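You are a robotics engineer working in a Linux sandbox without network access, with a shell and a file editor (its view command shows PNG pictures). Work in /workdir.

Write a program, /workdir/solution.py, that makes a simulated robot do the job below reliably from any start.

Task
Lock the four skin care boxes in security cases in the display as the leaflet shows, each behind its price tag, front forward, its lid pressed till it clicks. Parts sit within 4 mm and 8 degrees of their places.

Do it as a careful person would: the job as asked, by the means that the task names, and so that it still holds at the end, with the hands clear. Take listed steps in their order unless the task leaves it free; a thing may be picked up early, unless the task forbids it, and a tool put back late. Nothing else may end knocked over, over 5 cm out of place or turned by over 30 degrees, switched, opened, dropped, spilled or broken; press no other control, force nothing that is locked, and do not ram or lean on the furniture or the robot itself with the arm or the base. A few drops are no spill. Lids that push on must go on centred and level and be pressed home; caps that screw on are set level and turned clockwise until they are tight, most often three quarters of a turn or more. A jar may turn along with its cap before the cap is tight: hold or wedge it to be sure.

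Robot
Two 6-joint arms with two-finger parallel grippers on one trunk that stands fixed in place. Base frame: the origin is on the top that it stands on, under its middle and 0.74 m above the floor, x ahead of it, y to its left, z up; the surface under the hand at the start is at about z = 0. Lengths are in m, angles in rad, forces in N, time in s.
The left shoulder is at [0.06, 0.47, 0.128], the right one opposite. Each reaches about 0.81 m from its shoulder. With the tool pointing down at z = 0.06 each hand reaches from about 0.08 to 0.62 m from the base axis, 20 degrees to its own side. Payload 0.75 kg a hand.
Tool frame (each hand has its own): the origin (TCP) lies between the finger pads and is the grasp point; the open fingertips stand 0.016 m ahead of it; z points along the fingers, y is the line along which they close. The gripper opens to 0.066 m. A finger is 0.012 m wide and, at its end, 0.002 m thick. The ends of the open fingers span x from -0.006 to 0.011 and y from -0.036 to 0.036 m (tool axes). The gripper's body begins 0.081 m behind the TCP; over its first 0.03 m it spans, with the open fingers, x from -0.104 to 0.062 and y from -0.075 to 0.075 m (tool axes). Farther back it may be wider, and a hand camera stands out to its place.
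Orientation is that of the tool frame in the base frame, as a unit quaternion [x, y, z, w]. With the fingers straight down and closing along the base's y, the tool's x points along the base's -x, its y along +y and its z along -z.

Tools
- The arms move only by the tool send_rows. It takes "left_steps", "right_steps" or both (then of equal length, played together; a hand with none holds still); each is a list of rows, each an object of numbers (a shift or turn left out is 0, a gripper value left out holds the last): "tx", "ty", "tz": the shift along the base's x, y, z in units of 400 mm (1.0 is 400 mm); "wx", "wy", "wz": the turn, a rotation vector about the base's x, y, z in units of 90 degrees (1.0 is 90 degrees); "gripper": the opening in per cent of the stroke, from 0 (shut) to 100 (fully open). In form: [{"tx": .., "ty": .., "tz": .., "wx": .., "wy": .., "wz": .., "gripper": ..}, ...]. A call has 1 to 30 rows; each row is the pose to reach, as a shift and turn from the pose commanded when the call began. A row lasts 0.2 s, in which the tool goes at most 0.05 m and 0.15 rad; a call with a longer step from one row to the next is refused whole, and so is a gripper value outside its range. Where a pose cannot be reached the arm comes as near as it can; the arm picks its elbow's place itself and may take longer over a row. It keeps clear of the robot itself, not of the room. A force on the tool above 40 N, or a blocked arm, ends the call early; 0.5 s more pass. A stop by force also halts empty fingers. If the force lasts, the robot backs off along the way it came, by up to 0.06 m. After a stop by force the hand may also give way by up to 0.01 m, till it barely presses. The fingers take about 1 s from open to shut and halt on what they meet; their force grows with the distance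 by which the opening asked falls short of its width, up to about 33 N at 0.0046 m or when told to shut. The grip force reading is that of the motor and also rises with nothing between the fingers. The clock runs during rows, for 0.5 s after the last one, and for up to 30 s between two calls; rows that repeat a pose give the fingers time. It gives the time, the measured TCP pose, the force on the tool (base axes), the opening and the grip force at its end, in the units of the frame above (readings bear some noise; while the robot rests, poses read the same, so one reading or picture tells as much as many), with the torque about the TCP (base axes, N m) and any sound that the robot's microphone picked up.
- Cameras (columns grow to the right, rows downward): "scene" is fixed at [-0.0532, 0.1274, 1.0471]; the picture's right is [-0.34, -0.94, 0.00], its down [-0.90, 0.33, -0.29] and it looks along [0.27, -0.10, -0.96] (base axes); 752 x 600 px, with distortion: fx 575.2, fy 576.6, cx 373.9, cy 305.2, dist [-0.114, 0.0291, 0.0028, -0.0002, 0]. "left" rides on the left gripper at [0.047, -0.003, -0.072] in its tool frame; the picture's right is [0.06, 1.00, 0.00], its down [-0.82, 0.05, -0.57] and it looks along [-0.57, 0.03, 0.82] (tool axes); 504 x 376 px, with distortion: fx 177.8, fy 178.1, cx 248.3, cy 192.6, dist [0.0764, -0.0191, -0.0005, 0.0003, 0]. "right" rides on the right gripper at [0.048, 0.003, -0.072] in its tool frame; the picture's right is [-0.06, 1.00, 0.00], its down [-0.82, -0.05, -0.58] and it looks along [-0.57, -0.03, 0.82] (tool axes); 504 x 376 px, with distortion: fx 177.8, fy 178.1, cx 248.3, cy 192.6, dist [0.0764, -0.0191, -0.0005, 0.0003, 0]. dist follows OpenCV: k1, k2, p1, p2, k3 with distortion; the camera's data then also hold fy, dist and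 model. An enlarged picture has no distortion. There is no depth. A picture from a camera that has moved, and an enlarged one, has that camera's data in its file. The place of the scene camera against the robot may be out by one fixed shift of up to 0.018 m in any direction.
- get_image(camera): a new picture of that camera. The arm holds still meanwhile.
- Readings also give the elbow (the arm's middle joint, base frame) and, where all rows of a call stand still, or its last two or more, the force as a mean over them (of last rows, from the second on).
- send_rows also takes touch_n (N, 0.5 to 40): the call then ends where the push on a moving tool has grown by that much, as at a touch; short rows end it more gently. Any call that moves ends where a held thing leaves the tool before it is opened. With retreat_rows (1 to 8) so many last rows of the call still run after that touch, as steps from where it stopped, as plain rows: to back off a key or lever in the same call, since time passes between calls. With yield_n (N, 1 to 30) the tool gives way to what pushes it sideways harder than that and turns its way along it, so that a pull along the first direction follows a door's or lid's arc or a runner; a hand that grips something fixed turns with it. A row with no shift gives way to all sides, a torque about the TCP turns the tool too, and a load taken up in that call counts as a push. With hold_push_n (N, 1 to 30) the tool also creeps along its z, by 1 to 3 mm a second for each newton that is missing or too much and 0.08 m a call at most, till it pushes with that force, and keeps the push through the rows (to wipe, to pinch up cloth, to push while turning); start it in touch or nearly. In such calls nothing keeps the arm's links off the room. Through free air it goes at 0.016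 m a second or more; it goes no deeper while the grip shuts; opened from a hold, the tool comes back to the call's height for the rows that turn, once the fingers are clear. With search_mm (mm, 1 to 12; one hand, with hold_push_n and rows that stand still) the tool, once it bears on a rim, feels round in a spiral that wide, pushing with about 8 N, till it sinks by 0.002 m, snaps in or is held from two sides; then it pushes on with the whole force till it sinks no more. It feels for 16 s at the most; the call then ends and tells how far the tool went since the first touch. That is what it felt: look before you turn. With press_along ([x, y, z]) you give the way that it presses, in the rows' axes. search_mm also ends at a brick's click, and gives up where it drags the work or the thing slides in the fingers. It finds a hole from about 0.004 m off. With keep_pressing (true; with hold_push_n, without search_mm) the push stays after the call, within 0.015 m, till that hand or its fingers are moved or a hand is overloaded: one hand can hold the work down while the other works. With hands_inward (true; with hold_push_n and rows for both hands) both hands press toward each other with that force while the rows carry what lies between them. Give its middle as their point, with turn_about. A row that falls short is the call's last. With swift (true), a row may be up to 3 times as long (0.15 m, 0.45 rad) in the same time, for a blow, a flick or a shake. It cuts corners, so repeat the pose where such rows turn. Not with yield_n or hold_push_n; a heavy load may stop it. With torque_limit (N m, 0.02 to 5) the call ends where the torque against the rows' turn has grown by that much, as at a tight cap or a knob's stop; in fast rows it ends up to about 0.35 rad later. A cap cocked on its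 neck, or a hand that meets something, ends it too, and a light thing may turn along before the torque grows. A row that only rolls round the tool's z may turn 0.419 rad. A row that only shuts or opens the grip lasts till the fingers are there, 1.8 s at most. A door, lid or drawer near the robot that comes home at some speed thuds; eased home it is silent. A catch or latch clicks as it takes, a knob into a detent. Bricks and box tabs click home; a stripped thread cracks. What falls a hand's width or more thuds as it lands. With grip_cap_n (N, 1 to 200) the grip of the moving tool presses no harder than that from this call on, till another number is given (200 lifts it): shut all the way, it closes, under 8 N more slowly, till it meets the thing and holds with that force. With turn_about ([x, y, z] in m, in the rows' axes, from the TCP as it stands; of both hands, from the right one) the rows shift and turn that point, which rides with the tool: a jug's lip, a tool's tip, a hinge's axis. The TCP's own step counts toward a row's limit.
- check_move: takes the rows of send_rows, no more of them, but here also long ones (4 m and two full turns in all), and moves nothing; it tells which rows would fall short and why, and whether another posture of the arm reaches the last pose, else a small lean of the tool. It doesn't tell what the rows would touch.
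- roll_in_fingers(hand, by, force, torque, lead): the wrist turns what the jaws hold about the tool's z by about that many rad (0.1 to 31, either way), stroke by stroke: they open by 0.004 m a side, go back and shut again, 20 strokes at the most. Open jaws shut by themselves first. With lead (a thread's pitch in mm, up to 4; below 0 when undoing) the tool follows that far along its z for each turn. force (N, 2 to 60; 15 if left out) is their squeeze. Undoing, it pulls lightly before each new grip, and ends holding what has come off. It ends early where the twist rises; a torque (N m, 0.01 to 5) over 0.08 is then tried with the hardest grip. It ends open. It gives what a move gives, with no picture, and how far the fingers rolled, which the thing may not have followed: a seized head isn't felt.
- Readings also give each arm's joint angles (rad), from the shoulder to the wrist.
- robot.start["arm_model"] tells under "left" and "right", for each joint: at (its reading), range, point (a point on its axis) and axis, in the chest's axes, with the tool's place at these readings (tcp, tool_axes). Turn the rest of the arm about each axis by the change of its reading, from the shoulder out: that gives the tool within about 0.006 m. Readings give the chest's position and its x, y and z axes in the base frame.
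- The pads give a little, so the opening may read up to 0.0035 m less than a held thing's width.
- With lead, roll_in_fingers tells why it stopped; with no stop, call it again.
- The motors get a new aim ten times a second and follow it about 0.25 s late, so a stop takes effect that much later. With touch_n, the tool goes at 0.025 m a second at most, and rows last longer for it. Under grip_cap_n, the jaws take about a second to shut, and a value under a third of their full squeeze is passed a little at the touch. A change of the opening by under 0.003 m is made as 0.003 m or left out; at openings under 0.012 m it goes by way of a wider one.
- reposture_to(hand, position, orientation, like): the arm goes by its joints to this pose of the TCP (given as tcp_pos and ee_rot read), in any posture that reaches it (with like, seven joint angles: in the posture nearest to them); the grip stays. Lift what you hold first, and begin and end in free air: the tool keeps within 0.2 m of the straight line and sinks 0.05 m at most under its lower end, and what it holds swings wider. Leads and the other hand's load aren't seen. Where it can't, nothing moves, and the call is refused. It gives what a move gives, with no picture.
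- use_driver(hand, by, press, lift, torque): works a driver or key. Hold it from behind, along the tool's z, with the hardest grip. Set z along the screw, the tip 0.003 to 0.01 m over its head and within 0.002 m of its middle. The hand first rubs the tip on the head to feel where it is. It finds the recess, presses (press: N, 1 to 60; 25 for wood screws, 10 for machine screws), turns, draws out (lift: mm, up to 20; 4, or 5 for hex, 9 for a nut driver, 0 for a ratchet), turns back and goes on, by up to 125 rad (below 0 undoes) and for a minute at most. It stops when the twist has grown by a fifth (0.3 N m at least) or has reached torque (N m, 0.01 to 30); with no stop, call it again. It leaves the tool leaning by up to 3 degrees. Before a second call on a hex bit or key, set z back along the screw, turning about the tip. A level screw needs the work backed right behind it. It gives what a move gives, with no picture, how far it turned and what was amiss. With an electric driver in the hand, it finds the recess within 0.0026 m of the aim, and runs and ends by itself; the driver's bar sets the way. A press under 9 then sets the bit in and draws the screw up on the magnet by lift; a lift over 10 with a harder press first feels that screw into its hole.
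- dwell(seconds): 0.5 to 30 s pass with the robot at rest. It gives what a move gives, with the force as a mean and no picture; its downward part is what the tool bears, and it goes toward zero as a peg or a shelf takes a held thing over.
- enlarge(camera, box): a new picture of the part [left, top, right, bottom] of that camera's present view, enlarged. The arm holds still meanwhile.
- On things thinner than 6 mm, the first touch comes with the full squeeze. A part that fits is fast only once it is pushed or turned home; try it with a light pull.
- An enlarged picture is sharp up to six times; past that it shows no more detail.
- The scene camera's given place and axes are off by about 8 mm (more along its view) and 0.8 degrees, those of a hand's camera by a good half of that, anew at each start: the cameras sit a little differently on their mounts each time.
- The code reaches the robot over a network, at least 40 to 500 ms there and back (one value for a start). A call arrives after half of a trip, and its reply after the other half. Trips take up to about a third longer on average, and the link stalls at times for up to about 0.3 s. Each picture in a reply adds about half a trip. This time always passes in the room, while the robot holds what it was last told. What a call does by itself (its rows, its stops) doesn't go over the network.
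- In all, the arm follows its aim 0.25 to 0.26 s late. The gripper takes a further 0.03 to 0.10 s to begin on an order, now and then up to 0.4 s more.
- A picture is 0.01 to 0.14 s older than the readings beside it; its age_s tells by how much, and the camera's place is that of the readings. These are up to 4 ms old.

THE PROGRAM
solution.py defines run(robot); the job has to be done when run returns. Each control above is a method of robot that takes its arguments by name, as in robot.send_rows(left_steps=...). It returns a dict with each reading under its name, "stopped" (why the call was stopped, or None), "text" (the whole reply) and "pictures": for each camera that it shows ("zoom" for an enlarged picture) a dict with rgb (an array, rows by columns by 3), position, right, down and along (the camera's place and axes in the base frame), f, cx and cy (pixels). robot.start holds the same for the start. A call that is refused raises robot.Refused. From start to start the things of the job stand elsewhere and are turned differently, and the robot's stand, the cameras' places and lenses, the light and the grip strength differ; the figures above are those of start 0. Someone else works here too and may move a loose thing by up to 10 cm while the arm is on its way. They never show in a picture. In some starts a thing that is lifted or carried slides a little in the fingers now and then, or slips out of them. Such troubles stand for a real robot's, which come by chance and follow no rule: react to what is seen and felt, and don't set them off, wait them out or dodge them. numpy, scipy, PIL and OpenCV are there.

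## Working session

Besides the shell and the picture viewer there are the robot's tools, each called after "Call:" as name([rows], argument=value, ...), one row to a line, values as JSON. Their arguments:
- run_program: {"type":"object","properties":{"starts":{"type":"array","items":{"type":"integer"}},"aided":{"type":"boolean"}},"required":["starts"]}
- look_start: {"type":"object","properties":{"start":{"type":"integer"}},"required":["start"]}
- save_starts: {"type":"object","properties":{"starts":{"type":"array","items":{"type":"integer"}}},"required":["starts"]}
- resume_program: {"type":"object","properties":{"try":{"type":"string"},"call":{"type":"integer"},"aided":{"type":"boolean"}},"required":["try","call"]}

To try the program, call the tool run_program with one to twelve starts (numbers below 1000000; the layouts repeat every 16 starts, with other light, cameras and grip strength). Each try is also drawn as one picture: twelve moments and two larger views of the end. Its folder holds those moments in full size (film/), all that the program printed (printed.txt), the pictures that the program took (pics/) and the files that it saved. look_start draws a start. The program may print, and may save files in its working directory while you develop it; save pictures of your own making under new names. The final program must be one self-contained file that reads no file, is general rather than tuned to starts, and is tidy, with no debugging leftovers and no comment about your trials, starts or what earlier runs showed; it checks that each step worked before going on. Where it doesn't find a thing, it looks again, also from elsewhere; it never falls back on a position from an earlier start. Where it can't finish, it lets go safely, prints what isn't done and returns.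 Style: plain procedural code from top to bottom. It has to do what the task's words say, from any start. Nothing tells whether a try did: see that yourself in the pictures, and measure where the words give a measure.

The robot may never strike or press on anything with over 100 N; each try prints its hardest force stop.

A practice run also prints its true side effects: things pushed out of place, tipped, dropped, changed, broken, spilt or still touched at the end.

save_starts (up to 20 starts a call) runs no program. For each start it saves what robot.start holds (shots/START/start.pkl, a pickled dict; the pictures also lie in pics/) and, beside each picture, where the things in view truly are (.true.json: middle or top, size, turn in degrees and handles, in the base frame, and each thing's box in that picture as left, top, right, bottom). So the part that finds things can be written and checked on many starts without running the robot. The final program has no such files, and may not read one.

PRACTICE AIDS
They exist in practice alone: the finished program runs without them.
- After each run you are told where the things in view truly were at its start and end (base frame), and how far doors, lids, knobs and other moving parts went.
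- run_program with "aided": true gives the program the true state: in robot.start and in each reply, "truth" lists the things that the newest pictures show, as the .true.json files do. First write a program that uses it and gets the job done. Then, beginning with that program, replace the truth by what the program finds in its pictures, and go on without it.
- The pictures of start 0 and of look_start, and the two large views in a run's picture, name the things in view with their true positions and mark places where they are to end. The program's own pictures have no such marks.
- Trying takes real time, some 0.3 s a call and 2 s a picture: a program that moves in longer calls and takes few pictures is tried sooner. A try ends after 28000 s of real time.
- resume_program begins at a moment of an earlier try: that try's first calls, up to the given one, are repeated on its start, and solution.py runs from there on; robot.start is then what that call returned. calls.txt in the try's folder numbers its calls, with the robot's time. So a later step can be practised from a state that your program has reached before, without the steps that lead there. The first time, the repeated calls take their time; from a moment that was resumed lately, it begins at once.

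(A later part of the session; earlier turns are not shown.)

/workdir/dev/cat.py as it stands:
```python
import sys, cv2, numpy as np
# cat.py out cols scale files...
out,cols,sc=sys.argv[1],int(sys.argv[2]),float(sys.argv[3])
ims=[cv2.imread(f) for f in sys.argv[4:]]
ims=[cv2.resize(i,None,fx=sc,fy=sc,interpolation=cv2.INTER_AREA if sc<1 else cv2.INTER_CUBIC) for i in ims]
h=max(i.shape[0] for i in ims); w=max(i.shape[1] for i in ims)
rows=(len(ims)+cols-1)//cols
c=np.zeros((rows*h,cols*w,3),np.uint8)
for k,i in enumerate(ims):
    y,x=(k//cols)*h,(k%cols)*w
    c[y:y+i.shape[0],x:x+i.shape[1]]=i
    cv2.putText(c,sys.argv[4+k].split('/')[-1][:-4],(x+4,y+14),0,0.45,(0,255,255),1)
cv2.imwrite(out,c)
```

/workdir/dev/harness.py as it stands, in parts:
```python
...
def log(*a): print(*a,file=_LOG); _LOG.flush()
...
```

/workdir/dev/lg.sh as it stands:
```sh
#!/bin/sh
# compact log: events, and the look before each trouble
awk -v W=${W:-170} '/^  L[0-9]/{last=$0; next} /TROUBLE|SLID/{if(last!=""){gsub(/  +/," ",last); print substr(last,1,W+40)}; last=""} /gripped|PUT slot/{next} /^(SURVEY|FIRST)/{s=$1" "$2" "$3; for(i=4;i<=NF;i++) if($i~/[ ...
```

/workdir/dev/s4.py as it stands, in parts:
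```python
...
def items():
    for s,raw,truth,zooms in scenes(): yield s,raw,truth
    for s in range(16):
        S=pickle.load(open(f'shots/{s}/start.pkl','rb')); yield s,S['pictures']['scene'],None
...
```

Call:
run_program(starts=[36,37,38,39,40,41,42,43], aided=true)

```text
start 36: the program ran to its end; ended at 298 s after 330 calls; force stops 0; side effects: safer lid is still touched; picture: runs/015_start36/film.png
truly, at the start (base frame, m): tall security case middle [0.468, 0.249, 0.043], turned -58.0 degrees; serum box middle [0.181, -0.131, 0.049], turned -88.0 degrees; wide security case middle [0.373, 0.218, 0.025], turned -86.0 degrees; night cream box middle [0.336, -0.33, 0.031], turned -67.0 degrees; wide security case middle [0.378, -0.079, 0.025], turned 6.0 degrees; day cream box middle [0.369, 0.09, 0.031], turned -98.0 degrees; tall security case middle [0.328, -0.228, 0.043], turned -97.0 degrees; sun fluid box middle [0.314, 0.475, 0.049], turned -92.0 degrees; tall lock lid middle [0.228, 0.274, 0.017], turned -48.0 degrees; wide lock lid middle [0.14, 0.287, 0.017], turned -67.0 degrees; wide lock lid middle [0.138, -0.249, 0.017], turned -55.0 degrees; tall lock lid middle [0.248, -0.335, 0.017], turned 44.0 degrees; security case leaflet middle [0.606, -0.025, 0.133], turned -72.0 degrees
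truly, at the end (base frame, m): tall security case middle [0.265, 0.128, 0.051], turned -90.0 degrees; serum box middle [0.266, 0.128, 0.061], turned -90.0 degrees; wide security case middle [0.265, 0.053, 0.033], turned -90.0 degrees; night cream box middle [0.266, 0.053, 0.043], turned -90.0 degrees; wide security case middle [0.265, -0.034, 0.033], turned 90.0 degrees; day cream box middle [0.265, -0.033, 0.043], turned -90.0 degrees; tall security case middle [0.266, -0.106, 0.051], turned 0.0 degrees; sun fluid box middle [0.267, -0.106, 0.061], turned -90.0 degrees; tall lock lid middle [0.228, 0.274, 0.017], turned -48.0 degrees; wide lock lid middle [0.265, 0.053, 0.103], turned 90.0 degrees; wide lock lid middle [0.265, -0.034, 0.067], turned -90.0 degrees; tall lock lid middle [0.248, -0.335, 0.017], turned 44.0 degrees; security case leaflet middle [0.606, -0.025, 0.133], turned -72.0 degrees; shelf divider middle [0.335, -0.85, 0.037], turned -90.0 degrees; shelf divider middle [0.335, -0.892, 0.037], turned -90.0 degrees; shelf divider middle [0.335, -0.934, 0.037], turned -90.0 degrees
CRASH = picture or hand_picture(job, hand)
  File "solution.py", line 842, in hand_picture
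    return mask_fingers(job, hand, prepare(job["robot"].get_image(camera=hand)["pictures"][hand]))
  File "solution.py", line 1638, in call
    if s.n>LIMIT: raise RuntimeError('call limit')
RuntimeError: call limit
1 troubles ['the night cream slid in the fingers']

start 37: the program ran to its end; ended at 317 s after 330 calls; force stops 0; side effects: none; picture: runs/015_start37/film.png
truly, at the start (base frame, m): tall security case middle [0.341, 0.385, 0.043], turned -76.0 degrees; serum box middle [0.166, -0.11, 0.049], turned -131.0 degrees; wide security case middle [0.427, 0.28, 0.025], turned -72.0 degrees; night cream box middle [0.441, -0.205, 0.031], turned -96.0 degrees; wide security case middle [0.374, -0.042, 0.025], turned -109.0 degrees; day cream box middle [0.36, 0.188, 0.031], turned 77.0 degrees; tall security case middle [0.432, -0.132, 0.043], turned -75.0 degrees; sun fluid box middle [0.323, 0.481, 0.049], turned -177.0 degrees; tall lock lid middle [0.168, 0.217, 0.017], turned -83.0 degrees; wide lock lid middle [0.218, 0.422, 0.017], turned 176.0 degrees; wide lock lid middle [0.156, -0.243, 0.017], turned -49.0 degrees; tall lock lid middle [0.224, -0.364, 0.017], turned -82.0 degrees; security case leaflet middle [0.58, 0.136, 0.133], turned -92.0 degrees
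truly, at the end (base frame, m): tall security case middle [0.266, 0.176, 0.051], turned -90.0 degrees; serum box middle [0.267, 0.176, 0.061], turned -90.0 degrees; wide security case middle [0.264, 0.105, 0.033], turned 90.0 degrees; night cream box middle [0.264, 0.105, 0.043], turned -90.0 degrees; wide security case middle [0.265, 0.016, 0.033], turned -90.0 degrees; day cream box middle [0.264, 0.017, 0.043], turned -89.0 degrees; tall security case middle [0.264, -0.057, 0.051], turned 180.0 degrees; sun fluid box middle [0.263, -0.056, 0.061], turned -90.0 degrees; tall lock lid middle [0.168, 0.217, 0.017], turned -83.0 degrees; wide lock lid middle [0.264, 0.105, 0.067], turned 90.0 degrees; wide lock lid middle [0.156, -0.243, 0.017], turned -49.0 degrees; tall lock lid middle [0.224, -0.364, 0.017], turned -82.0 degrees; security case leaflet middle [0.58, 0.136, 0.133], turned -92.0 degrees; shelf divider middle [0.335, -0.8, 0.037], turned -90.0 degrees; shelf divider middle [0.335, -0.842, 0.037], turned -90.0 degrees; shelf divider middle [0.335, -0.884, 0.037], turned -90.0 degrees
CRASH let_near(job, hand, T):
  File "solution.py", line 1100, in let_near
    return "body" not in job["robot"].check_move(**{hand + "_steps": rows_to(job[hand]["command"], path)})["text"]
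  File "solution.py", line 1638, in call
    if s.n>LIMIT: raise RuntimeError('call limit')
RuntimeError: call limit
4 troubles ['the wide case slid in the fingers', 'the wide case slid in the fingers', 'the tall case slid in the fingers', 'the day cream slid in the fingers']

start 38: the program ran to its end; ended at 297 s after 330 calls; force stops 0; side effects: safer lid is still touched; picture: runs/015_start38/film.png
truly, at the start (base frame, m): tall security case middle [0.348, 0.325, 0.043], turned -100.0 degrees; serum box middle [0.146, -0.17, 0.049], turned -121.0 degrees; wide security case middle [0.432, 0.158, 0.025], turned -111.0 degrees; night cream box middle [0.437, -0.194, 0.031], turned -91.0 degrees; wide security case middle [0.392, 0.02, 0.025], turned -94.0 degrees; day cream box middle [0.353, 0.106, 0.031], turned -102.0 degrees; tall security case middle [0.346, -0.19, 0.043], turned -92.0 degrees; sun fluid box middle [0.244, 0.448, 0.049], turned -14.0 degrees; tall lock lid middle [0.345, 0.188, 0.017], turned -53.0 degrees; wide lock lid middle [0.271, 0.344, 0.017], turned -89.0 degrees; wide lock lid middle [0.234, -0.29, 0.017], turned -115.0 degrees; tall lock lid middle [0.239, -0.409, 0.017], turned -72.0 degrees; security case leaflet middle [0.613, 0.01, 0.133], turned -90.0 degrees
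truly, at the end (base frame, m): tall security case middle [0.265, 0.127, 0.051], turned 179.0 degrees; serum box middle [0.264, 0.127, 0.061], turned -92.0 degrees; wide security case middle [0.264, -0.033, 0.033], turned -90.0 degrees; night cream box middle [0.263, 0.054, 0.043], turned -91.0 degrees; wide security case middle [0.264, 0.054, 0.033], turned 89.0 degrees; day cream box middle [0.265, -0.032, 0.043], turned -90.0 degrees; tall security case middle [0.266, -0.106, 0.051], turned -89.0 degrees; sun fluid box middle [0.267, -0.105, 0.061], turned -89.0 degrees; tall lock lid middle [0.345, 0.188, 0.017], turned -53.0 degrees; wide lock lid middle [0.271, 0.344, 0.017], turned -89.0 degrees; wide lock lid middle [0.234, -0.29, 0.017], turned -115.0 degrees
CRASH , in follow
    send(job, hand, commands + commands[-1:], opening)
  File "solution.py", line 721, in send
    reply = job["reply"] = job["robot"].send_rows(**{hand + "_steps": rows})
  File "solution.py", line 1638, in call
    if s.n>LIMIT: raise RuntimeError('call limit')
RuntimeError: call limit
2 troubles ['the wide case slid in the fingers', 'the sun fluid does not line up with its place']

start 39: the program ran to its end; ended at 498 s after 330 calls; force stops 0; side effects: safer lid is still touched; picture: runs/015_start39/film.png
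truly, at the start (base frame, m): tall security case middle [0.359, 0.42, 0.043], turned -54.0 degrees; serum box middle [0.171, -0.152, 0.049], turned 128.0 degrees; wide security case middle [0.346, 0.31, 0.025], turned -94.0 degrees; night cream box middle [0.327, -0.279, 0.031], turned -97.0 degrees; wide security case middle [0.361, -0.072, 0.025], turned -119.0 degrees; day cream box middle [0.384, 0.14, 0.031], turned -91.0 degrees; tall security case middle [0.377, -0.178, 0.043], turned -94.0 degrees; sun fluid box middle [0.329, 0.489, 0.049], turned -89.0 degrees; tall lock lid middle [0.125, 0.249, 0.017], turned -94.0 degrees; wide lock lid middle [0.267, 0.389, 0.017], turned -87.0 degrees; wide lock lid middle [0.165, -0.28, 0.017], turned -86.0 degrees; tall lock lid middle [0.42, -0.346, 0.017], turned -81.0 degrees; security case leaflet middle [0.589, 0.034, 0.133], turned -109.0 degrees
truly, at the end (base frame, m): tall security case middle [0.265, 0.176, 0.051], turned 90.0 degrees; serum box middle [0.266, 0.175, 0.061], turned -90.0 degrees; wide security case middle [0.266, 0.016, 0.033], turned -90.0 degrees; day cream box middle [0.266, 0.016, 0.043], turned -90.0 degrees; tall security case middle [0.264, -0.056, 0.051], turned 90.0 degrees; sun fluid box middle [0.265, -0.056, 0.061], turned -92.0 degrees; tall lock lid middle [0.125, 0.249, 0.017], turned -94.0 degrees; wide lock lid middle [0.266, 0.104, 0.067], turned -90.0 degrees; wide lock lid middle [0.266, 0.016, 0.067], turned -90.0 degrees; tall lock lid middle [0.264, -0.056, 0.103], turned 90.0 degrees; security case leaflet middle [0.589, 0.034, 0.133], turned -109.0 degrees
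CRASH n set_opening
    send(job, hand, [job[hand]["command"]], opening)
  File "solution.py", line 721, in send
    reply = job["reply"] = job["robot"].send_rows(**{hand + "_steps": rows})
  File "solution.py", line 1638, in call
    if s.n>LIMIT: raise RuntimeError('call limit')
RuntimeError: call limit
0 troubles []

start 40: the program ran to its end; ended at 368 s after 330 calls; force stops 0; side effects: none; picture: runs/015_start40/film.png
truly, at the start (base frame, m): tall security case middle [0.334, 0.414, 0.043], turned -83.0 degrees; serum box middle [0.292, -0.212, 0.049], turned -82.0 degrees; wide security case middle [0.345, 0.315, 0.025], turned -106.0 degrees; night cream box middle [0.416, -0.283, 0.031], turned -86.0 degrees; wide security case middle [0.379, -0.039, 0.025], turned 44.0 degrees; day cream box middle [0.348, 0.09, 0.031], turned -91.0 degrees; tall security case middle [0.417, -0.195, 0.043], turned 154.0 degrees; sun fluid box middle [0.397, 0.465, 0.049], turned 128.0 degrees; tall lock lid middle [0.266, 0.315, 0.017], turned -91.0 degrees; wide lock lid middle [0.144, 0.295, 0.017], turned 66.0 degrees; wide lock lid middle [0.123, -0.157, 0.017], turned -84.0 degrees; tall lock lid middle [0.328, -0.279, 0.017], turned -100.0 degrees; security case leaflet middle [0.594, 0.172, 0.133], turned -71.0 degrees
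truly, at the end (base frame, m): tall security case middle [0.264, 0.177, 0.051], turned -180.0 degrees; serum box middle [0.263, 0.176, 0.061], turned -90.0 degrees; wide security case middle [0.264, 0.104, 0.033], turned -90.0 degrees; night cream box middle [0.263, 0.103, 0.043], turned -90.0 degrees; wide security case middle [0.264, 0.017, 0.033], turned -90.0 degrees; day cream box middle [0.263, 0.018, 0.043], turned -90.0 degrees; tall security case middle [0.265, -0.057, 0.051], turned 90.0 degrees; sun fluid box middle [0.266, -0.056, 0.061], turned -90.0 degrees; tall lock lid middle [0.266, 0.315, 0.017], turned -91.0 degrees; wide lock lid middle [0.264, 0.104, 0.067], turned 90.0 degrees; wide lock lid middle [0.264, 0.017, 0.067], turned 90.0 degrees; tall lock lid middle [0.328, -0.279, 0.017], turned -100.0 degrees; security case leaflet middle [0.594, 0.172, 0.133], turned -71.0 degrees
CRASH let_near(job, hand, T):
  File "solution.py", line 1100, in let_near
    return "body" not in job["robot"].check_move(**{hand + "_steps": rows_to(job[hand]["command"], path)})["text"]
  File "solution.py", line 1638, in call
    if s.n>LIMIT: raise RuntimeError('call limit')
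RuntimeError: call limit
0 troubles []

start 41: the program ran to its end; ended at 152 s after 330 calls; force stops 0; side effects: none; picture: runs/015_start41/film.png
truly, at the start (base frame, m): tall security case middle [0.323, 0.335, 0.043], turned -83.0 degrees; serum box middle [0.22, -0.285, 0.049], turned -78.0 degrees; wide security case middle [0.39, 0.202, 0.025], turned 12.0 degrees; night cream box middle [0.366, -0.352, 0.031], turned -109.0 degrees; wide security case middle [0.388, -0.135, 0.025], turned 45.0 degrees; day cream box middle [0.396, 0.013, 0.031], turned -119.0 degrees; tall security case middle [0.355, -0.261, 0.043], turned -123.0 degrees; sun fluid box middle [0.481, 0.351, 0.049], turned -19.0 degrees; tall lock lid middle [0.361, 0.114, 0.017], turned -98.0 degrees; wide lock lid middle [0.138, 0.3, 0.017], turned -67.0 degrees; wide lock lid middle [0.144, -0.268, 0.017], turned -76.0 degrees; tall lock lid middle [0.233, -0.4, 0.017], turned -34.0 degrees; security case leaflet middle [0.579, -0.033, 0.133], turned -79.0 degrees
truly, at the end (base frame, m): tall security case middle [0.264, 0.076, 0.051], turned -90.0 degrees; serum box middle [0.22, -0.285, 0.049], turned -78.0 degrees; wide security case middle [0.265, -0.084, 0.033], turned 90.0 degrees; night cream box middle [0.366, -0.352, 0.031], turned -109.0 degrees; wide security case middle [0.265, 0.005, 0.033], turned 90.0 degrees; day cream box middle [0.396, 0.013, 0.031], turned -119.0 degrees; tall security case middle [0.265, -0.157, 0.051], turned 0.0 degrees; sun fluid box middle [0.481, 0.351, 0.049], turned -19.0 degrees; tall lock lid middle [0.361, 0.114, 0.017], turned -98.0 degrees; wide lock lid middle [0.138, 0.3, 0.017], turned -67.0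 degrees; wide lock lid middle [0.144, -0.268, 0.017], turned -76.0 degrees; tall lock lid middle [0.233, -0.4, 0.017], turned -34.0 degrees; security case leaflet middle [0.579, -0.033, 0.133], turned -79.0 degrees; shelf divider middle [0.335, -0.9, 0.037], turned -90.0 degrees; shelf divider middle [0.335, -0.942, 0.037], turned -90.0 degrees; shelf divider middle [0.335, -0.984, 0.037], turned -90.0 degrees
CRASH let_near(job, hand, T):
  File "solution.py", line 1100, in let_near
    return "body" not in job["robot"].check_move(**{hand + "_steps": rows_to(job[hand]["command"], path)})["text"]
  File "solution.py", line 1638, in call
    if s.n>LIMIT: raise RuntimeError('call limit')
RuntimeError: call limit
3 troubles ['the wide case is not seen where it was', 'the tall case slid in the fingers', 'the right arm fell short: stopped in row 3 (right hand): the']

start 42: the program ran to its end; ended at 262 s after 330 calls; force stops 0; side effects: care red is still touched; picture: runs/015_start42/film.png
truly, at the start (base frame, m): tall security case middle [0.301, 0.38, 0.043], turned -60.0 degrees; serum box middle [0.094, -0.137, 0.049], turned -152.0 degrees; wide security case middle [0.33, 0.213, 0.025], turned -1.0 degrees; night cream box middle [0.351, -0.337, 0.031], turned 85.0 degrees; wide security case middle [0.319, -0.086, 0.025], turned -61.0 degrees; day cream box middle [0.311, 0.094, 0.031], turned 128.0 degrees; tall security case middle [0.272, -0.234, 0.043], turned -100.0 degrees; sun fluid box middle [0.369, 0.318, 0.049], turned -123.0 degrees; tall lock lid middle [0.225, 0.25, 0.017], turned -89.0 degrees; wide lock lid middle [0.222, 0.383, 0.017], turned -76.0 degrees; wide lock lid middle [0.12, -0.276, 0.017], turned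 -112.0 degrees; tall lock lid middle [0.252, -0.305, 0.017], turned -4.0 degrees; security case leaflet middle [0.504, 0.017, 0.133], turned -94.0 degrees
truly, at the end (base frame, m): tall security case middle [0.215, 0.128, 0.051], turned 90.0 degrees; serum box middle [0.094, -0.137, 0.049], turned -152.0 degrees; wide security case middle [0.216, 0.054, 0.033], turned 90.0 degrees; night cream box middle [0.221, 0.066, 0.111], turned -90.0 degrees; wide security case middle [0.216, -0.033, 0.033], turned -90.0 degrees; day cream box middle [0.216, -0.033, 0.043], turned -90.0 degrees; tall security case middle [0.215, -0.107, 0.051], turned 0.0 degrees; sun fluid box middle [0.369, 0.318, 0.049], turned -123.0 degrees; tall lock lid middle [0.225, 0.25, 0.017], turned -89.0 degrees; wide lock lid middle [0.222, 0.383, 0.017], turned -76.0 degrees; wide lock lid middle [0.12, -0.276, 0.017], turned -112.0 degrees; tall lock lid middle [0.252, -0.305, 0.017], turned -4.0 degrees; security case leaflet middle [0.504, 0.017, 0.133], turned -94.0 degrees
CRASH = picture or hand_picture(job, hand)
  File "solution.py", line 842, in hand_picture
    return mask_fingers(job, hand, prepare(job["robot"].get_image(camera=hand)["pictures"][hand]))
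  File "solution.py", line 1638, in call
    if s.n>LIMIT: raise RuntimeError('call limit')
RuntimeError: call limit
5 troubles ['the night cream is not seen where it was', 'the left arm fell short: stopped in row 6 (left hand): the h', 'the night cream is not seen where it was', 'the night cream is not seen where it was']

start 43: the program ran to its end; ended at 385 s after 330 calls; force stops 0; side effects: none; picture: runs/015_start43/film.png
truly, at the start (base frame, m): tall security case middle [0.318, 0.291, 0.043], turned -87.0 degrees; serum box middle [0.094, -0.238, 0.049], turned -74.0 degrees; wide security case middle [0.32, 0.211, 0.025], turned 22.0 degrees; night cream box middle [0.272, -0.31, 0.031], turned -90.0 degrees; wide security case middle [0.307, -0.114, 0.025], turned -99.0 degrees; day cream box middle [0.321, 0.074, 0.031], turned 39.0 degrees; tall security case middle [0.329, -0.199, 0.043], turned -68.0 degrees; sun fluid box middle [0.324, 0.414, 0.049], turned -87.0 degrees; tall lock lid middle [0.064, 0.16, 0.017], turned 98.0 degrees; wide lock lid middle [0.24, 0.402, 0.017], turned -105.0 degrees; wide lock lid middle [0.191, -0.278, 0.017], turned -53.0 degrees; tall lock lid middle [0.301, -0.417, 0.017], turned -144.0 degrees; security case leaflet middle [0.52, -0.06, 0.133], turned -91.0 degrees
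truly, at the end (base frame, m): tall security case middle [0.214, 0.126, 0.051], turned -90.0 degrees; serum box middle [0.213, 0.127, 0.061], turned -90.0 degrees; wide security case middle [0.215, -0.033, 0.033], turned -90.0 degrees; night cream box middle [0.216, 0.055, 0.043], turned -90.0 degrees; wide security case middle [0.215, 0.054, 0.033], turned -90.0 degrees; day cream box middle [0.215, -0.032, 0.043], turned -90.0 degrees; tall security case middle [0.215, -0.106, 0.051], turned 0.0 degrees; sun fluid box middle [0.215, -0.105, 0.061], turned -90.0 degrees; tall lock lid middle [0.064, 0.16, 0.017], turned 98.0 degrees; wide lock lid middle [0.24, 0.402, 0.017], turned -105.0 degrees; wide lock lid middle [0.191, -0.278, 0.017], turned -53.0 degrees; tall lock lid middle [0.301, -0.417, 0.017], turned -144.0 degrees; security case leaflet middle [0.52, -0.06, 0.133], turned -91.0 degrees
CRASH let_near(job, hand, T):
  File "solution.py", line 1100, in let_near
    return "body" not in job["robot"].check_move(**{hand + "_steps": rows_to(job[hand]["command"], path)})["text"]
  File "solution.py", line 1638, in call
    if s.n>LIMIT: raise RuntimeError('call limit')
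RuntimeError: call limit
1 troubles ['the night cream does not line up with its place']
```

```bash
cd /workdir; for s in 36 37 38 39 40 41 42 43; do echo "== $s check_move: $(grep -c check_move runs/015_start$s/calls.txt)"; W=150 dev/lg.sh 015_start$s | grep -v -e VISIT -e check_move -e '^  File' -e '^    [a-z]' -e Traceback -e '^$' | sed 's/^PICK /P/; s/tilt /t/; s/cost /c/' | grep -v "^  planned" | cut -c1-190 | grep -v "^P.*slot" ; done
```

```text
== 36 check_move: 130
FIRST d(265,10,13) s(181,-133,49) []
 L034 #94 t=128 r ok 0.1s arm[ -0.0 -0.1 -0.3 | 0.12 -0.01 0.04] inhand[ 0.5 0.9 4.9 |-1.30 -1.32 -1.95] goal[ -0.0 -0.2 42.5 | 0.88 0.94 1.80] d:0.93/74 dc:1.00/38 sf:0.89/25 tl:0.94/29 wl:
  TROUBLE the night cream slid in the fingers
   #268 t=264 send_rows   heard: snap
  PRESS [ 3  0 21] [ 2  1 30]* [ 0 -1  3]
RuntimeError: call limit
== 37 check_move: 116
FIRST d(264,60,13) s(165,-111,49) []
 L005 #23 t=21 l ok 0.1s arm[ 0.2 0.0 0.2 |-0.09 -0.11 0.05] d:0.86/12 dc:0.97/26 sf:0.92/32 wl:1.00/11 tc:0.68/36 wc:0.97/101
  SLID 0.3s [  0.1  -0.1  16.7 | 0.15 -0.46  0.02]
 L006 #27 t=31 l ok 0.4s arm[ 1.3 -0.3 -1.0 | 0.04 0.05 0.05] inhand[ 0.3 -0.1 16.8 | 0.26 -0.16 0.05] goal[ 0.8 0.2 14.8 |-0.15 0.40 -0.12] d:0.79/261 s:1.00/21 dc:0.99/26 wl:1.00/18 tl:0.8
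  TROUBLE the wide case slid in the fingers
 L015 #57 t=68 r ok 0.1s arm[ -0.6 2.1 -0.7 | 0.05 0.16 -0.05] inhand[ 0.2 -0.1 5.9 | 0.30 1.73 0.16] goal[ -1.7 1.5 24.7 |-1.99 -0.05 -0.04] d:0.70/250 dc:0.61/16 sf:1.00/15 tl:1.00/9 wl:0.
  TROUBLE the wide case slid in the fingers
 L023 #84 t=92 r ok 0.0s arm[ -0.0 0.4 -0.8 | 0.09 0.03 0.07] d:0.88/19 nc:0.72/47 tc:0.92/70
  SLID 0.2s [  0.6  -0.1  14.1 |-0.10  0.11  0.06]
 L024 #87 t=97 r ok 0.3s arm[ 0.1 1.2 -1.2 |-0.32 0.09 -0.04] inhand[ 0.8 -0.1 13.9 |-0.09 0.28 0.09] goal[ -1.6 2.1 16.6 |-0.20 0.10 -0.19] d:0.89/170 s:0.95/16 wl:0.97/10 tl:1.00/25 wc:1.0
  TROUBLE the tall case slid in the fingers
 L051 #163 t=213 l ok 0.1s arm[ 0.1 0.1 -0.0 |-0.08 0.05 0.11] inhand[ 0.7 -0.0 5.4 |-0.09 -0.93 0.11] goal[ -0.6 -0.6 46.4 | 0.65 0.11 -0.37] d:0.89/111 sf:0.92/24 tl:1.00/7 wl:0.97/23 tc:0
  TROUBLE the day cream slid in the fingers
   #326 t=313 send_rows   heard: snap
  PRESS [ 7  0 25]* [-2  0  2]
RuntimeError: call limit
== 38 check_move: 132
FIRST d(265,10,13) s(145,-172,49) []
 L006 #24 t=32 l ok 0.1s arm[ -4.3 -0.4 0.4 |-0.34 -0.22 0.01] inhand[ 0.5 -0.0 -0.4 | 0.01 0.64 -0.34] goal[ -6.4 0.1 29.3 | 0.55 -0.09 0.09] d:0.50/174 tl:0.87/20 wl:0.87/37 tc:0.69/21 *wc
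  TROUBLE the wide case slid in the fingers
 L052 #202 t=178 l ok 0.1s arm[ -0.3 -0.2 -0.1 |-0.03 0.03 0.01] inhand[ -0.2 0.1 0.2 |-0.20 -0.20 -0.05] goal[ -0.4 2.9 81.7 | 0.84 0.04 0.21] d:0.93/43 s:1.00/47 wl:1.00/4 tc:1.00/5 *sf:0.
  TROUBLE the sun fluid does not line up with its place
P#234 t=221 day cream [0.354 0.106 0.03 ] left t-0 c2.3 DETOUR [0.14  0.    0.031] read
RuntimeError: call limit
== 39 check_move: 88
FIRST d(265,59,13) s(171,-155,49) []
   #257 t=396 send_rows   heard: snap
  PRESS [ 2 -1 16]* [-1  0  3]
   #297 t=450 send_rows   heard: snap
  PRESS [ 7 -1 27]* [-8  0  0]
   #329 t=496 send_rows   heard: snap
  PRESS [ 4 -2 24]* [ 1 -2  6]
RuntimeError: call limit
== 40 check_move: 93
FIRST d(263,60,13) s(288,-213,49) ['wide lid']
SURVEY #10 4.1s ['wide lid']
  FOUND wide lid [ 0.119 -0.157  0.017] [-0. -0.  1.] 0.99
P#179 t=243 serum [ 0.289 -0.215  0.049] right t-1 c2.0 DETOUR [0.12  0.    0.049] read
   #268 t=326 send_rows   heard: snap
  PRESS [ 2  0 19]* [1 0 3]
   #314 t=364 send_rows   heard: snap
  PRESS [-1  1 20]* [ 3 -1  8]
RuntimeError: call limit
== 41 check_move: 229
FIRST d(265,-40,13) s(220,-286,49) []
 L004 #26 t=21 l FAIL 0.1s arm[ -0.0 0.0 -0.1 |-0.02 0.01 0.02] d:0.57/66 dc:0.94/26 tl:0.97/25 wl:0.96/11 wc:0.00/98 tc:0.41/26
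  TROUBLE the wide case is not seen where it was
  FOUND wide case [0.418 0.255 0.025] [-0.  0.  1.] 0.99
SURVEY #33 0.7s []
 L017 #87 t=71 r ok 0.1s arm[ 0.4 -0.1 0.1 |-0.10 0.07 0.08] inhand[ -0.2 -0.1 0.4 | 0.08 0.01 -0.10] goal[ -0.7 -1.8 21.6 |-0.46 0.33 0.22] d:0.96/159 s:0.61/29 tl:1.00/18 *tc:0.72/58
  TROUBLE the tall case slid in the fingers
   #94 t=82 send_rows STOPPED stopped in row 3 (right hand): the held thing left the tool; the commanded pose is now the measured one 
 L019 #93 t=80 r ok 0.1s arm[ -0.5 -0.4 0.4 | 0.32 0.03 0.03] inhand[ 0.0 0.0 0.0 |-0.02 -0.03 -0.01] goal[ 0.6 -1.3 33.3 | 0.33 0.17 -0.45] d:0.73/242 sf:0.90/11 tl:0.94/26 wl:0.74/8 wc:0.7
  TROUBLE the right arm fell short: stopped in row 3 (right hand): the held thing left the tool; the commanded pose is now the measured one
  FOUND tall case [-0.     0.088  0.021] [-0.  1. -0.] 0.58
SURVEY #101 1.5s tc~(-0,88,21) []
RuntimeError: call limit
== 42 check_move: 172
FIRST d(214,10,13) s(92,-139,49) []
 L031 #228 t=133 r ok 0.1s arm[ -0.4 -0.5 -0.4 |-0.47 0.01 0.09] d:0.44/69 nc:0.51/50 dc:0.99/25 tl:0.58/40 tl:0.58/15 wl:1.00/12 wc:0.44/13
  TROUBLE the night cream is not seen where it was
SURVEY #232 0.1s []
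   #244 t=155 send_rows STOPPED stopped in row 6 (left hand): the held thing left the tool; the commanded pose is now the measured one 
 L033 #242 t=151 l ok 0.1s arm[ 0.2 -0.5 -0.2 |-0.02 0.10 0.05] d:0.41/90 dc:1.00/56 wc:0.96/24
  TROUBLE the left arm fell short: stopped in row 6 (left hand): the held thing left the tool; the commanded pose is now the measured one
  FOUND day cream [0.311 0.079 0.031] [-0.  0.  1.] 0.99
SURVEY #251 0.2s []
 L034 #259 t=172 r ok 0.1s arm[ -0.2 0.0 0.2 | 0.10 -0.23 0.09] d:0.50/68 nc:0.53/50 dc:0.98/26 tl:0.56/38 tl:0.58/15 wl:0.84/12 wc:0.39/13
  TROUBLE the night cream is not seen where it was
SURVEY #263 0.1s []
 L041 #293 t=221 r ok 0.1s arm[ -0.4 -0.5 -0.6 |-0.06 0.07 0.00] d:0.67/49 nc:0.50/50 dc:0.62/10 tl:0.44/37 tl:0.58/15 wl:1.00/11 wc:0.51/9
  TROUBLE the night cream is not seen where it was
SURVEY #297 0.1s []
 L052 #326 t=258 r ok 0.1s arm[ -0.0 0.1 0.0 | 0.01 -0.03 0.02] inhand[ 0.0 -0.1 -0.0 | 0.15 0.00 -0.00] goal[ 1.0 -0.4 42.2 | 0.56 0.53 0.27] d:0.91/104 dc:1.00/19 tl:0.90/25 wl:0.82/29 tc:
  TROUBLE the night cream does not line up with its place
RuntimeError: call limit
== 43 check_move: 142
FIRST d(216,10,13) s(94,-239,49) []
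 L051 #203 t=258 r ok 0.1s arm[ 0.0 -0.1 -0.0 |-0.07 0.11 -0.07] inhand[ 0.1 -0.2 -0.0 | 0.49 0.16 -0.00] goal[ -1.3 -0.4 47.3 |-0.80 -0.18 0.06] d:0.79/82 sf:0.95/28 tl:1.00/16 wl:0.98/24 t
  TROUBLE the night cream does not line up with its place
RuntimeError: call limit
```

```bash
cd /workdir && python dev/cat.py view/f1.png 2 0.9 runs/015_start42/looks/030.jpg runs/015_start42/looks/031.jpg runs/015_start42/looks/034.jpg runs/015_start42/looks/041.jpg; grep -E "L0(29|30|31|34|4[0-4])|PICK" runs/015_start42/log.txt | cut -c1-200
```

```text
PICK #53 t=6 wide case [ 0.318 -0.087  0.025] right tilt 0 cost 1.0 slot 2 
PICK #115 t=37 wide case [0.33  0.214 0.025] left tilt 0 cost 1.2 slot 1 
PICK #181 t=76 tall case [0.3   0.381 0.043] left tilt 0 cost 0.0 slot 0 
PICK #202 t=101 tall case [ 0.273 -0.237  0.043] right tilt 0 cost 0.0 slot 3 
  L029 #216 t=126 r ok 0.1s arm[ -0.0   0.4  -0.2 |-0.09 -0.05 -0.04] inhand[ -0.1  -0.1   0.1 | 0.08 -0.05 -0.00] goal[ -0.1   0.0  12.7 |-0.08 -0.02 -0.10] d:0.62/295 s:1.00/39 dc:1.00/21 tl:0.82/25
  L030 #220 t=130 r ok 0.1s arm[  0.2  -0.5   0.4 | 0.08 -0.04 -0.00] d:0.76/298 s:0.97/50 dc:0.89/28 sf:0.77/29 tl:0.75/23 wc:1.00/36 tc:1.00/36
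PICK #226 t=130 night cream [ 0.35  -0.339  0.031] right tilt -0 cost 0.3 slot 1 read
  L031 #228 t=133 r ok 0.1s arm[ -0.4  -0.5  -0.4 |-0.47  0.01  0.09] d:0.44/69 nc:0.51/50 dc:0.99/25 tl:0.58/40 tl:0.58/15 wl:1.00/12 wc:0.44/13
PICK #238 t=142 day cream [0.31  0.095 0.03 ] left tilt 0 cost 0.3 slot 2 read
PICK #257 t=166 night cream [ 0.35  -0.339  0.031] right tilt -0 cost 0.2 slot 1 read
  L034 #259 t=172 r ok 0.1s arm[ -0.2   0.0   0.2 | 0.10 -0.23  0.09] d:0.50/68 nc:0.53/50 dc:0.98/26 tl:0.56/38 tl:0.58/15 wl:0.84/12 wc:0.39/13
PICK #269 t=181 day cream [0.311 0.079 0.031] left tilt 0 cost 0.3 slot 2 read
  L040 #284 t=206 l ok 0.1s arm[ -0.1  -0.1   0.4 | 0.10 -0.06 -0.04] d:0.82/244 dc:0.98/39 tl:0.77/27 wl:0.81/24 tc:0.92/19 wc:1.00/39 wc:1.00/32
PICK #289 t=206 night cream [ 0.35  -0.339  0.031] right tilt -0 cost 0.3 slot 1 read
  L041 #293 t=221 r ok 0.1s arm[ -0.4  -0.5  -0.6 |-0.06  0.07  0.00] d:0.67/49 nc:0.50/50 dc:0.62/10 tl:0.44/37 tl:0.58/15 wl:1.00/11 wc:0.51/9
PICK #302 t=230 night cream [ 0.35  -0.339  0.031] right tilt -0 cost 0.3 slot 1 read
  L042 #304 t=236 r ok 0.1s arm[ -0.1  -3.0   0.4 |-0.02  0.11 -0.17] d:0.64/50 nc:1.00/50 dc:0.69/10 tl:0.97/34 tl:0.60/15 wl:1.00/12 wc:0.45/9
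  L043 #306 t=237 r ok 0.1s arm[  0.1  -0.2   0.0 | 0.14 -0.08 -0.00] d:0.70/47 nc:1.00/50 dc:0.70/9 tl:0.94/41 tl:0.62/15 wl:1.00/11 wc:0.29/9
  L044 #308 t=239 r ok 0.1s arm[  0.1   0.3  -0.4 | 0.13 -0.03  0.00] d:0.69/36 nc:1.00/56 dc:0.03/5 tl:0.94/31
```

View /workdir/view/f1.png

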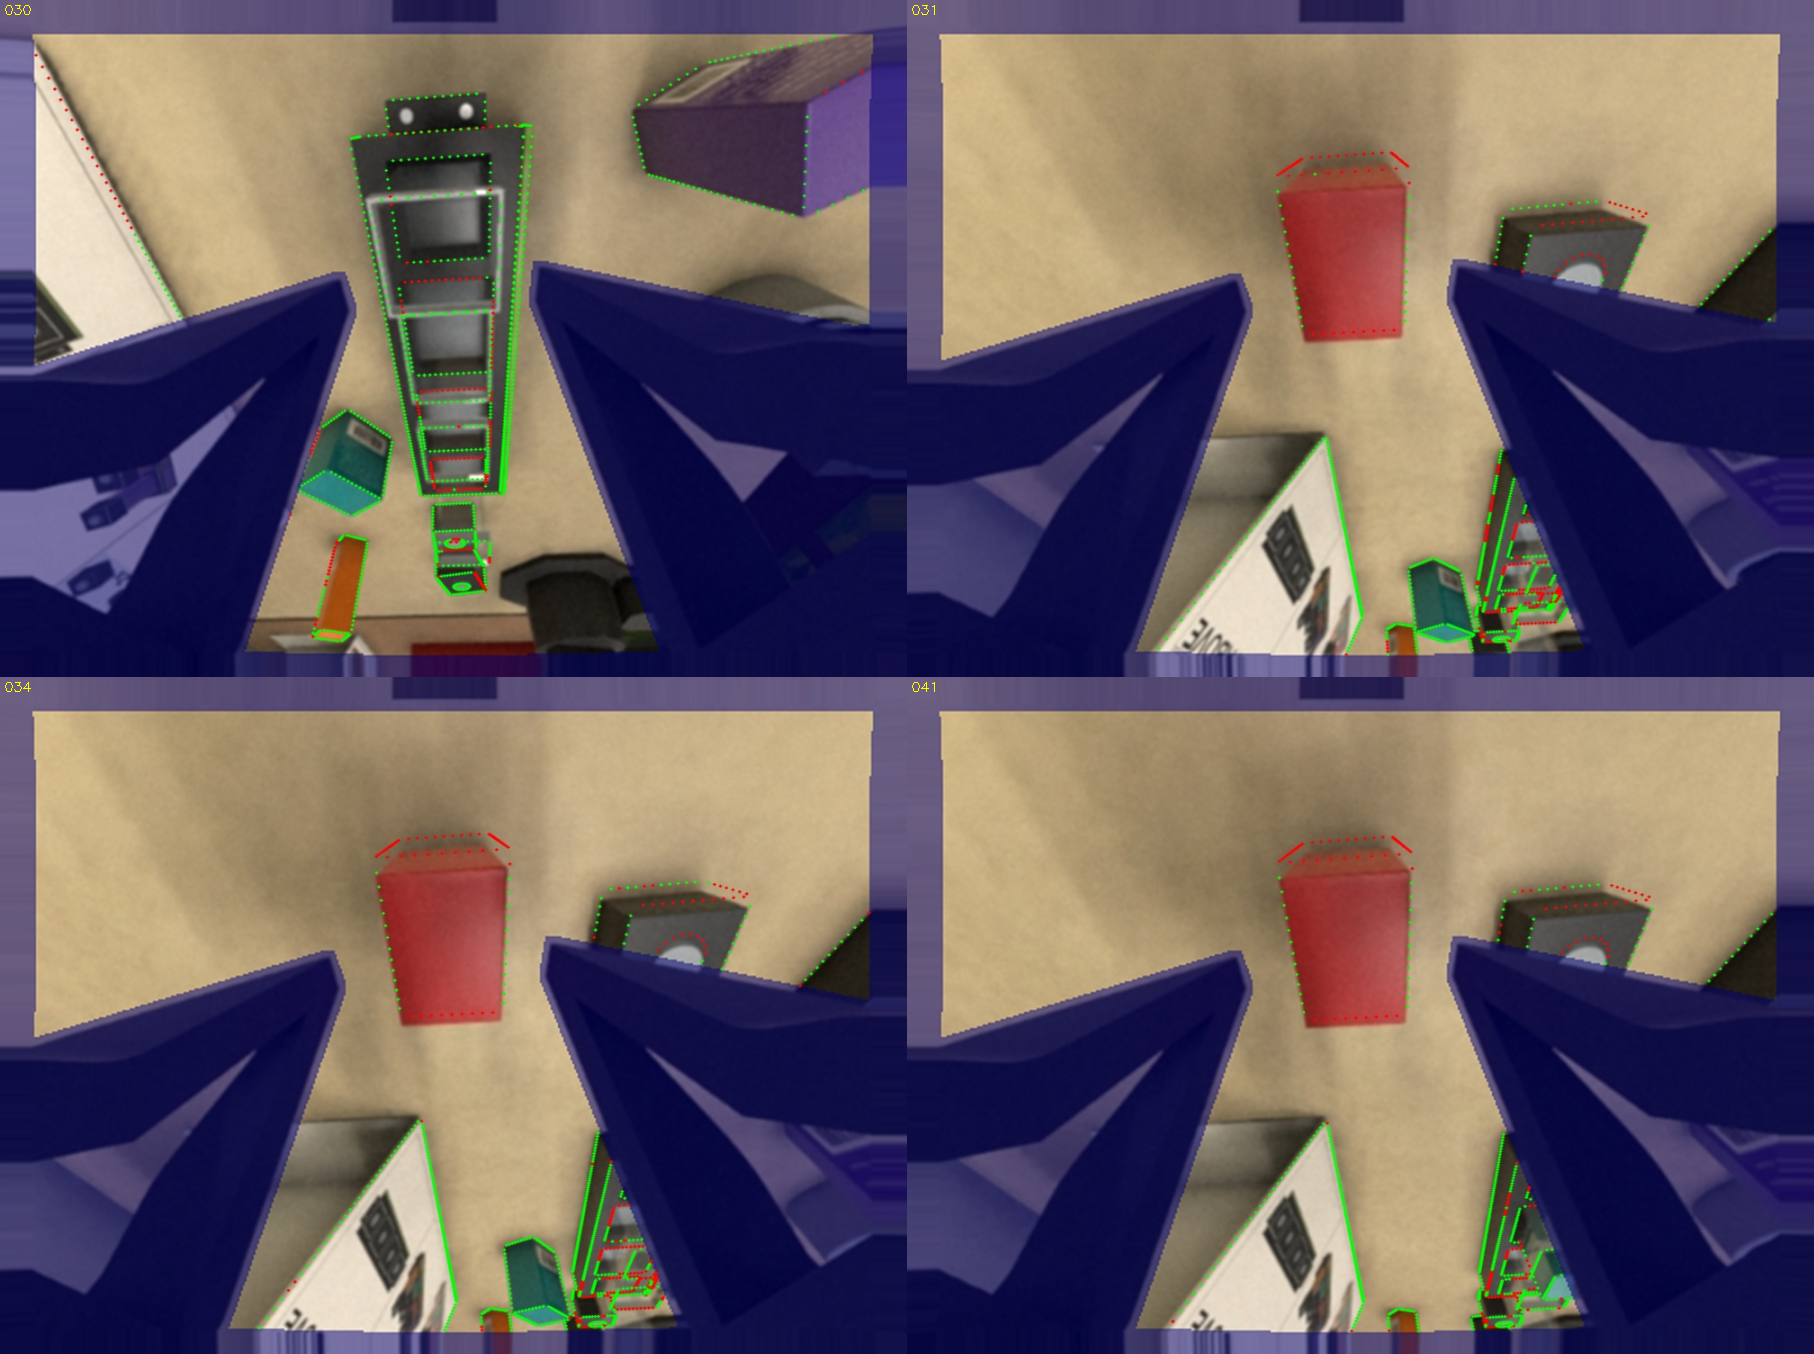

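```bash
cd /workdir && g(){ grep -E "$2" runs/015_start$1/log.txt | sed -E 's/ok 0.[0-9]s //; s/inhand\[[^]]*\] //; s/  +/ /g' | cut -c1-${3:-125}; echo; }; g 38 "L04[4-9]|L05[0-2]"; g 43 "L04[3-9]|L05[01]"; g 42 "L04[5-9]|L05[0-2]"; grep -E "PICK|PUT|TROUBLE" runs/015_start38/log.txt | cut -c1-120 | tail -14; python - <<'EOF'
import glob,re,collections
c=collections.Counter()
for f in glob.glob('/workdir/runs/015_*/log.txt'):
    n=0;kind=None
    for l in open(f):
        if l.startswith('PICK'): kind=' '.join(l.split()[3:5]).split(' [')[0]; n=0
        if 'goal[' in l: n+=1
        if l.startswith('  PUT'): c[kind,n]+=1
print(sorted(c.items()))
EOF
```

```text
 L044 #185 t=160 l arm[ -0.1 -0.1 -0.8 |-0.03 0.08 0.03] d:0.79/16 dc:1.00/5 sf:1.00/72 wl:0.98/65 tl:0.84/15
 L045 #188 t=168 l arm[ 0.1 -0.8 1.3 |-0.23 -0.12 0.27] goal[ -1.4 -1.7 96.2 | 1.14 1.21 -0.75] d:0.92/35 s:0.75/45 tc:0.93/1
 L046 #190 t=169 l arm[ -0.2 -0.1 -0.3 |-0.09 -0.02 -0.04] goal[ -0.5 -1.1 80.9 | 0.37 0.46 -0.18] d:0.88/41 s:0.76/48 wl:0.9
 L047 #192 t=171 l arm[ -0.3 -1.0 0.1 | 0.08 -0.14 -0.14] goal[ -1.4 0.5 79.5 | 1.29 0.09 -0.34] d:0.92/43 s:0.90/47 tc:1.00/
 L048 #194 t=172 l arm[ 0.4 1.0 -0.4 |-0.05 0.11 0.18] goal[ 1.9 1.8 84.0 | 0.25 0.18 0.22] d:0.91/40 s:0.82/47 wl:1.00/5 tc:
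 L049 #196 t=174 l arm[ -0.2 0.0 -0.2 |-0.05 -0.07 -0.05] goal[ -0.6 1.9 82.3 | 0.79 0.32 -0.13] d:0.90/44 s:1.00/47 wl:0.91/
 L050 #198 t=175 l arm[ -0.3 0.0 0.1 |-0.01 0.05 -0.07] goal[ 0.2 -3.1 89.9 |-0.66 -0.26 -0.17] d:0.89/34 s:0.90/48 wl:1.00/7
 L051 #200 t=176 l arm[ 0.2 0.1 -0.0 |-0.02 -0.10 0.03] goal[ 0.4 -1.5 91.9 |-0.60 -0.18 0.03] d:0.92/34 s:1.00/47 wl:1.00/7 
 L052 #202 t=178 l arm[ -0.3 -0.2 -0.1 |-0.03 0.03 0.01] goal[ -0.4 2.9 81.7 | 0.84 0.04 0.21] d:0.93/43 s:1.00/47 wl:1.00/4 

 L043 #186 t=236 r arm[ 0.3 0.3 -0.3 | 0.01 -0.12 0.05] d:0.46/99 nc:1.00/61 dc:0.26/19 sf:0.91/17 wl:1.00/30 wl:0.69/15 tc:0
 L044 #189 t=244 r arm[ 1.0 0.7 -0.6 | 0.26 0.48 -0.16] goal[ 3.2 -1.0 53.2 |-0.57 1.01 0.13] d:0.90/89 sf:0.88/27 tl:1.00/16
 L045 #191 t=246 r arm[ 0.2 0.2 0.1 |-0.07 -0.25 0.12] goal[ 0.5 -1.5 44.3 |-1.97 0.53 0.23] d:0.83/87 sf:0.93/28 tl:1.00/15 
 L046 #193 t=248 r arm[ -0.3 -0.1 0.2 | 0.09 0.07 -0.11] goal[ -2.1 0.5 47.1 | 0.72 -0.22 -0.03] d:0.84/79 sf:0.95/27 tl:1.00
 L047 #195 t=250 r arm[ 0.1 0.1 -0.0 |-0.05 0.04 0.07] goal[ 1.6 -1.6 45.6 |-2.34 1.29 -0.25] d:0.88/88 sf:0.92/28 tl:1.00/16
 L048 #197 t=252 r arm[ -0.1 -0.2 -0.3 |-0.00 -0.05 0.01] goal[ 0.7 1.0 49.5 | 1.28 -0.60 0.11] d:0.83/91 sf:0.92/27 tl:0.93/
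 L049 #199 t=254 r arm[ 0.0 -0.1 0.1 | 0.08 0.01 -0.04] goal[ -1.1 -3.3 49.3 |-0.32 0.06 0.15] d:0.81/88 sf:0.97/27 tl:0.97/1
 L050 #201 t=256 r arm[ 0.1 0.2 0.1 | 0.00 -0.04 0.05] goal[ -0.2 -0.4 51.8 | 1.39 -0.59 0.20] d:0.81/88 sf:0.93/26 tl:0.94/1
 L051 #203 t=258 r arm[ 0.0 -0.1 -0.0 |-0.07 0.11 -0.07] goal[ -1.3 -0.4 47.3 |-0.80 -0.18 0.06] d:0.79/82 sf:0.95/28 tl:1.00

 L045 #312 t=248 r arm[ -1.4 4.4 -1.5 |-0.18 -0.25 0.01] goal[ -2.8 2.6 63.5 | 2.39 -1.58 0.14] d:0.97/109 s:1.00/15 dc:0.85/
 L046 #314 t=250 r arm[ -0.0 0.2 0.8 | 0.07 -0.01 0.08] goal[ -0.7 -2.1 53.8 | 0.29 1.94 0.08] d:0.97/109 s:0.66/13 dc:0.77/1
 L047 #316 t=251 r arm[ 0.5 -0.3 0.3 | 0.08 -0.04 -0.07] goal[ 1.5 0.4 42.3 | 0.66 0.72 0.13] d:0.89/106 dc:0.96/19 tl:0.92/2
 L048 #318 t=252 r arm[ -0.2 0.2 0.0 | 0.02 0.06 0.02] goal[ 1.2 -0.5 41.3 | 0.44 0.46 0.21] d:0.90/104 dc:0.92/19 tl:0.90/25
 L049 #320 t=254 r arm[ -0.1 -0.0 0.2 | 0.00 -0.00 0.04] goal[ 1.1 -0.5 41.6 | 0.45 0.48 0.25] d:0.88/104 dc:0.96/19 tl:0.87/
 L050 #322 t=255 r arm[ 0.1 -0.0 -0.1 |-0.00 0.00 0.01] goal[ 1.0 -0.6 41.8 | 0.48 0.53 0.27] d:0.90/104 dc:0.92/19 tl:0.90/2
 L051 #324 t=257 r arm[ 0.0 -0.1 0.1 |-0.09 -0.02 0.09] goal[ 1.1 -0.4 42.1 | 0.55 0.42 0.26] d:0.90/104 dc:0.96/19 tl:0.89/2
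 L052 #326 t=258 r arm[ -0.0 0.1 0.0 | 0.01 -0.03 0.02] goal[ 1.0 -0.4 42.2 | 0.56 0.53 0.27] d:0.91/104 dc:1.00/19 tl:0.90/2

PICK #79 t=85 tall case [ 0.349 -0.192  0.044] right tilt 0 cost 0.0 slot 3 
  PUT slot 3 [  0.5   0.7  -0.0 |-0.00  0.00 -0.00]
PICK #130 t=115 night cream [ 0.439 -0.195  0.03 ] right tilt -9 cost 0.3 slot 1 read
  PUT slot 1 [ -1.2   0.5  -0.0 |-0.00 -0.00 -0.46]
PICK #179 t=144 sun fluid [0.244 0.45  0.049] left tilt -27 cost 2.2 slot 3 read
  TROUBLE the sun fluid does not line up with its place
  PUT slot 3 [  1.8   1.4  -0.0 |-0.00  0.00  0.62]
PICK #217 t=190 serum [ 0.144 -0.173  0.047] right tilt -35 cost 2.6 slot 0 read
  PUT slot 0 [ -0.6   0.2   0.0 | 0.00 -0.00 -2.32]
PICK #234 t=221 day cream [0.354 0.106 0.03 ] left tilt -0 cost 2.3 DETOUR [0.14  0.    0.031] read
  PUT slot None [  0.3   0.0  -0.1 | 0.00  0.00 -0.03]
PICK #247 t=250 day cream [0.14  0.    0.031] right tilt 0 cost 0.0 slot 2 read
  PUT slot 2 [  0.4   1.4  -0.0 |-0.00  0.00  0.04]
PICK #325 t=281 wide lid [ 0.234 -0.292  0.017] right tilt 0 cost 0.0 slot 2 
[(('day cream', 1), 1), (('day cream', 3), 4), (('day cream', 5), 1), (('day cream', 6), 1), (('day cream', 7), 1), (('night cream', 4), 2), (('night cream', 5), 1), (('night cream', 7), 2), (('night cream', 13), 1), (('serum', 1), 1), (('serum', 3), 4), (('serum', 4), 2), (('sun fluid', 3), 1), (('sun fluid', 4), 2), (('sun fluid', 5), 1), (('sun fluid', 7), 1), (('sun fluid', 12), 1), (('tall case', 3), 8), (('tall case', 4), 1), (('tall case', 5), 5), (('tall case', 8), 1), (('wide case', 3), 4), (('wide case', 4), 3), (('wide case', 5), 8), (('wide case', 6), 1), (('wide lid', 5), 4), (('wide lid', 6), 2)]
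```

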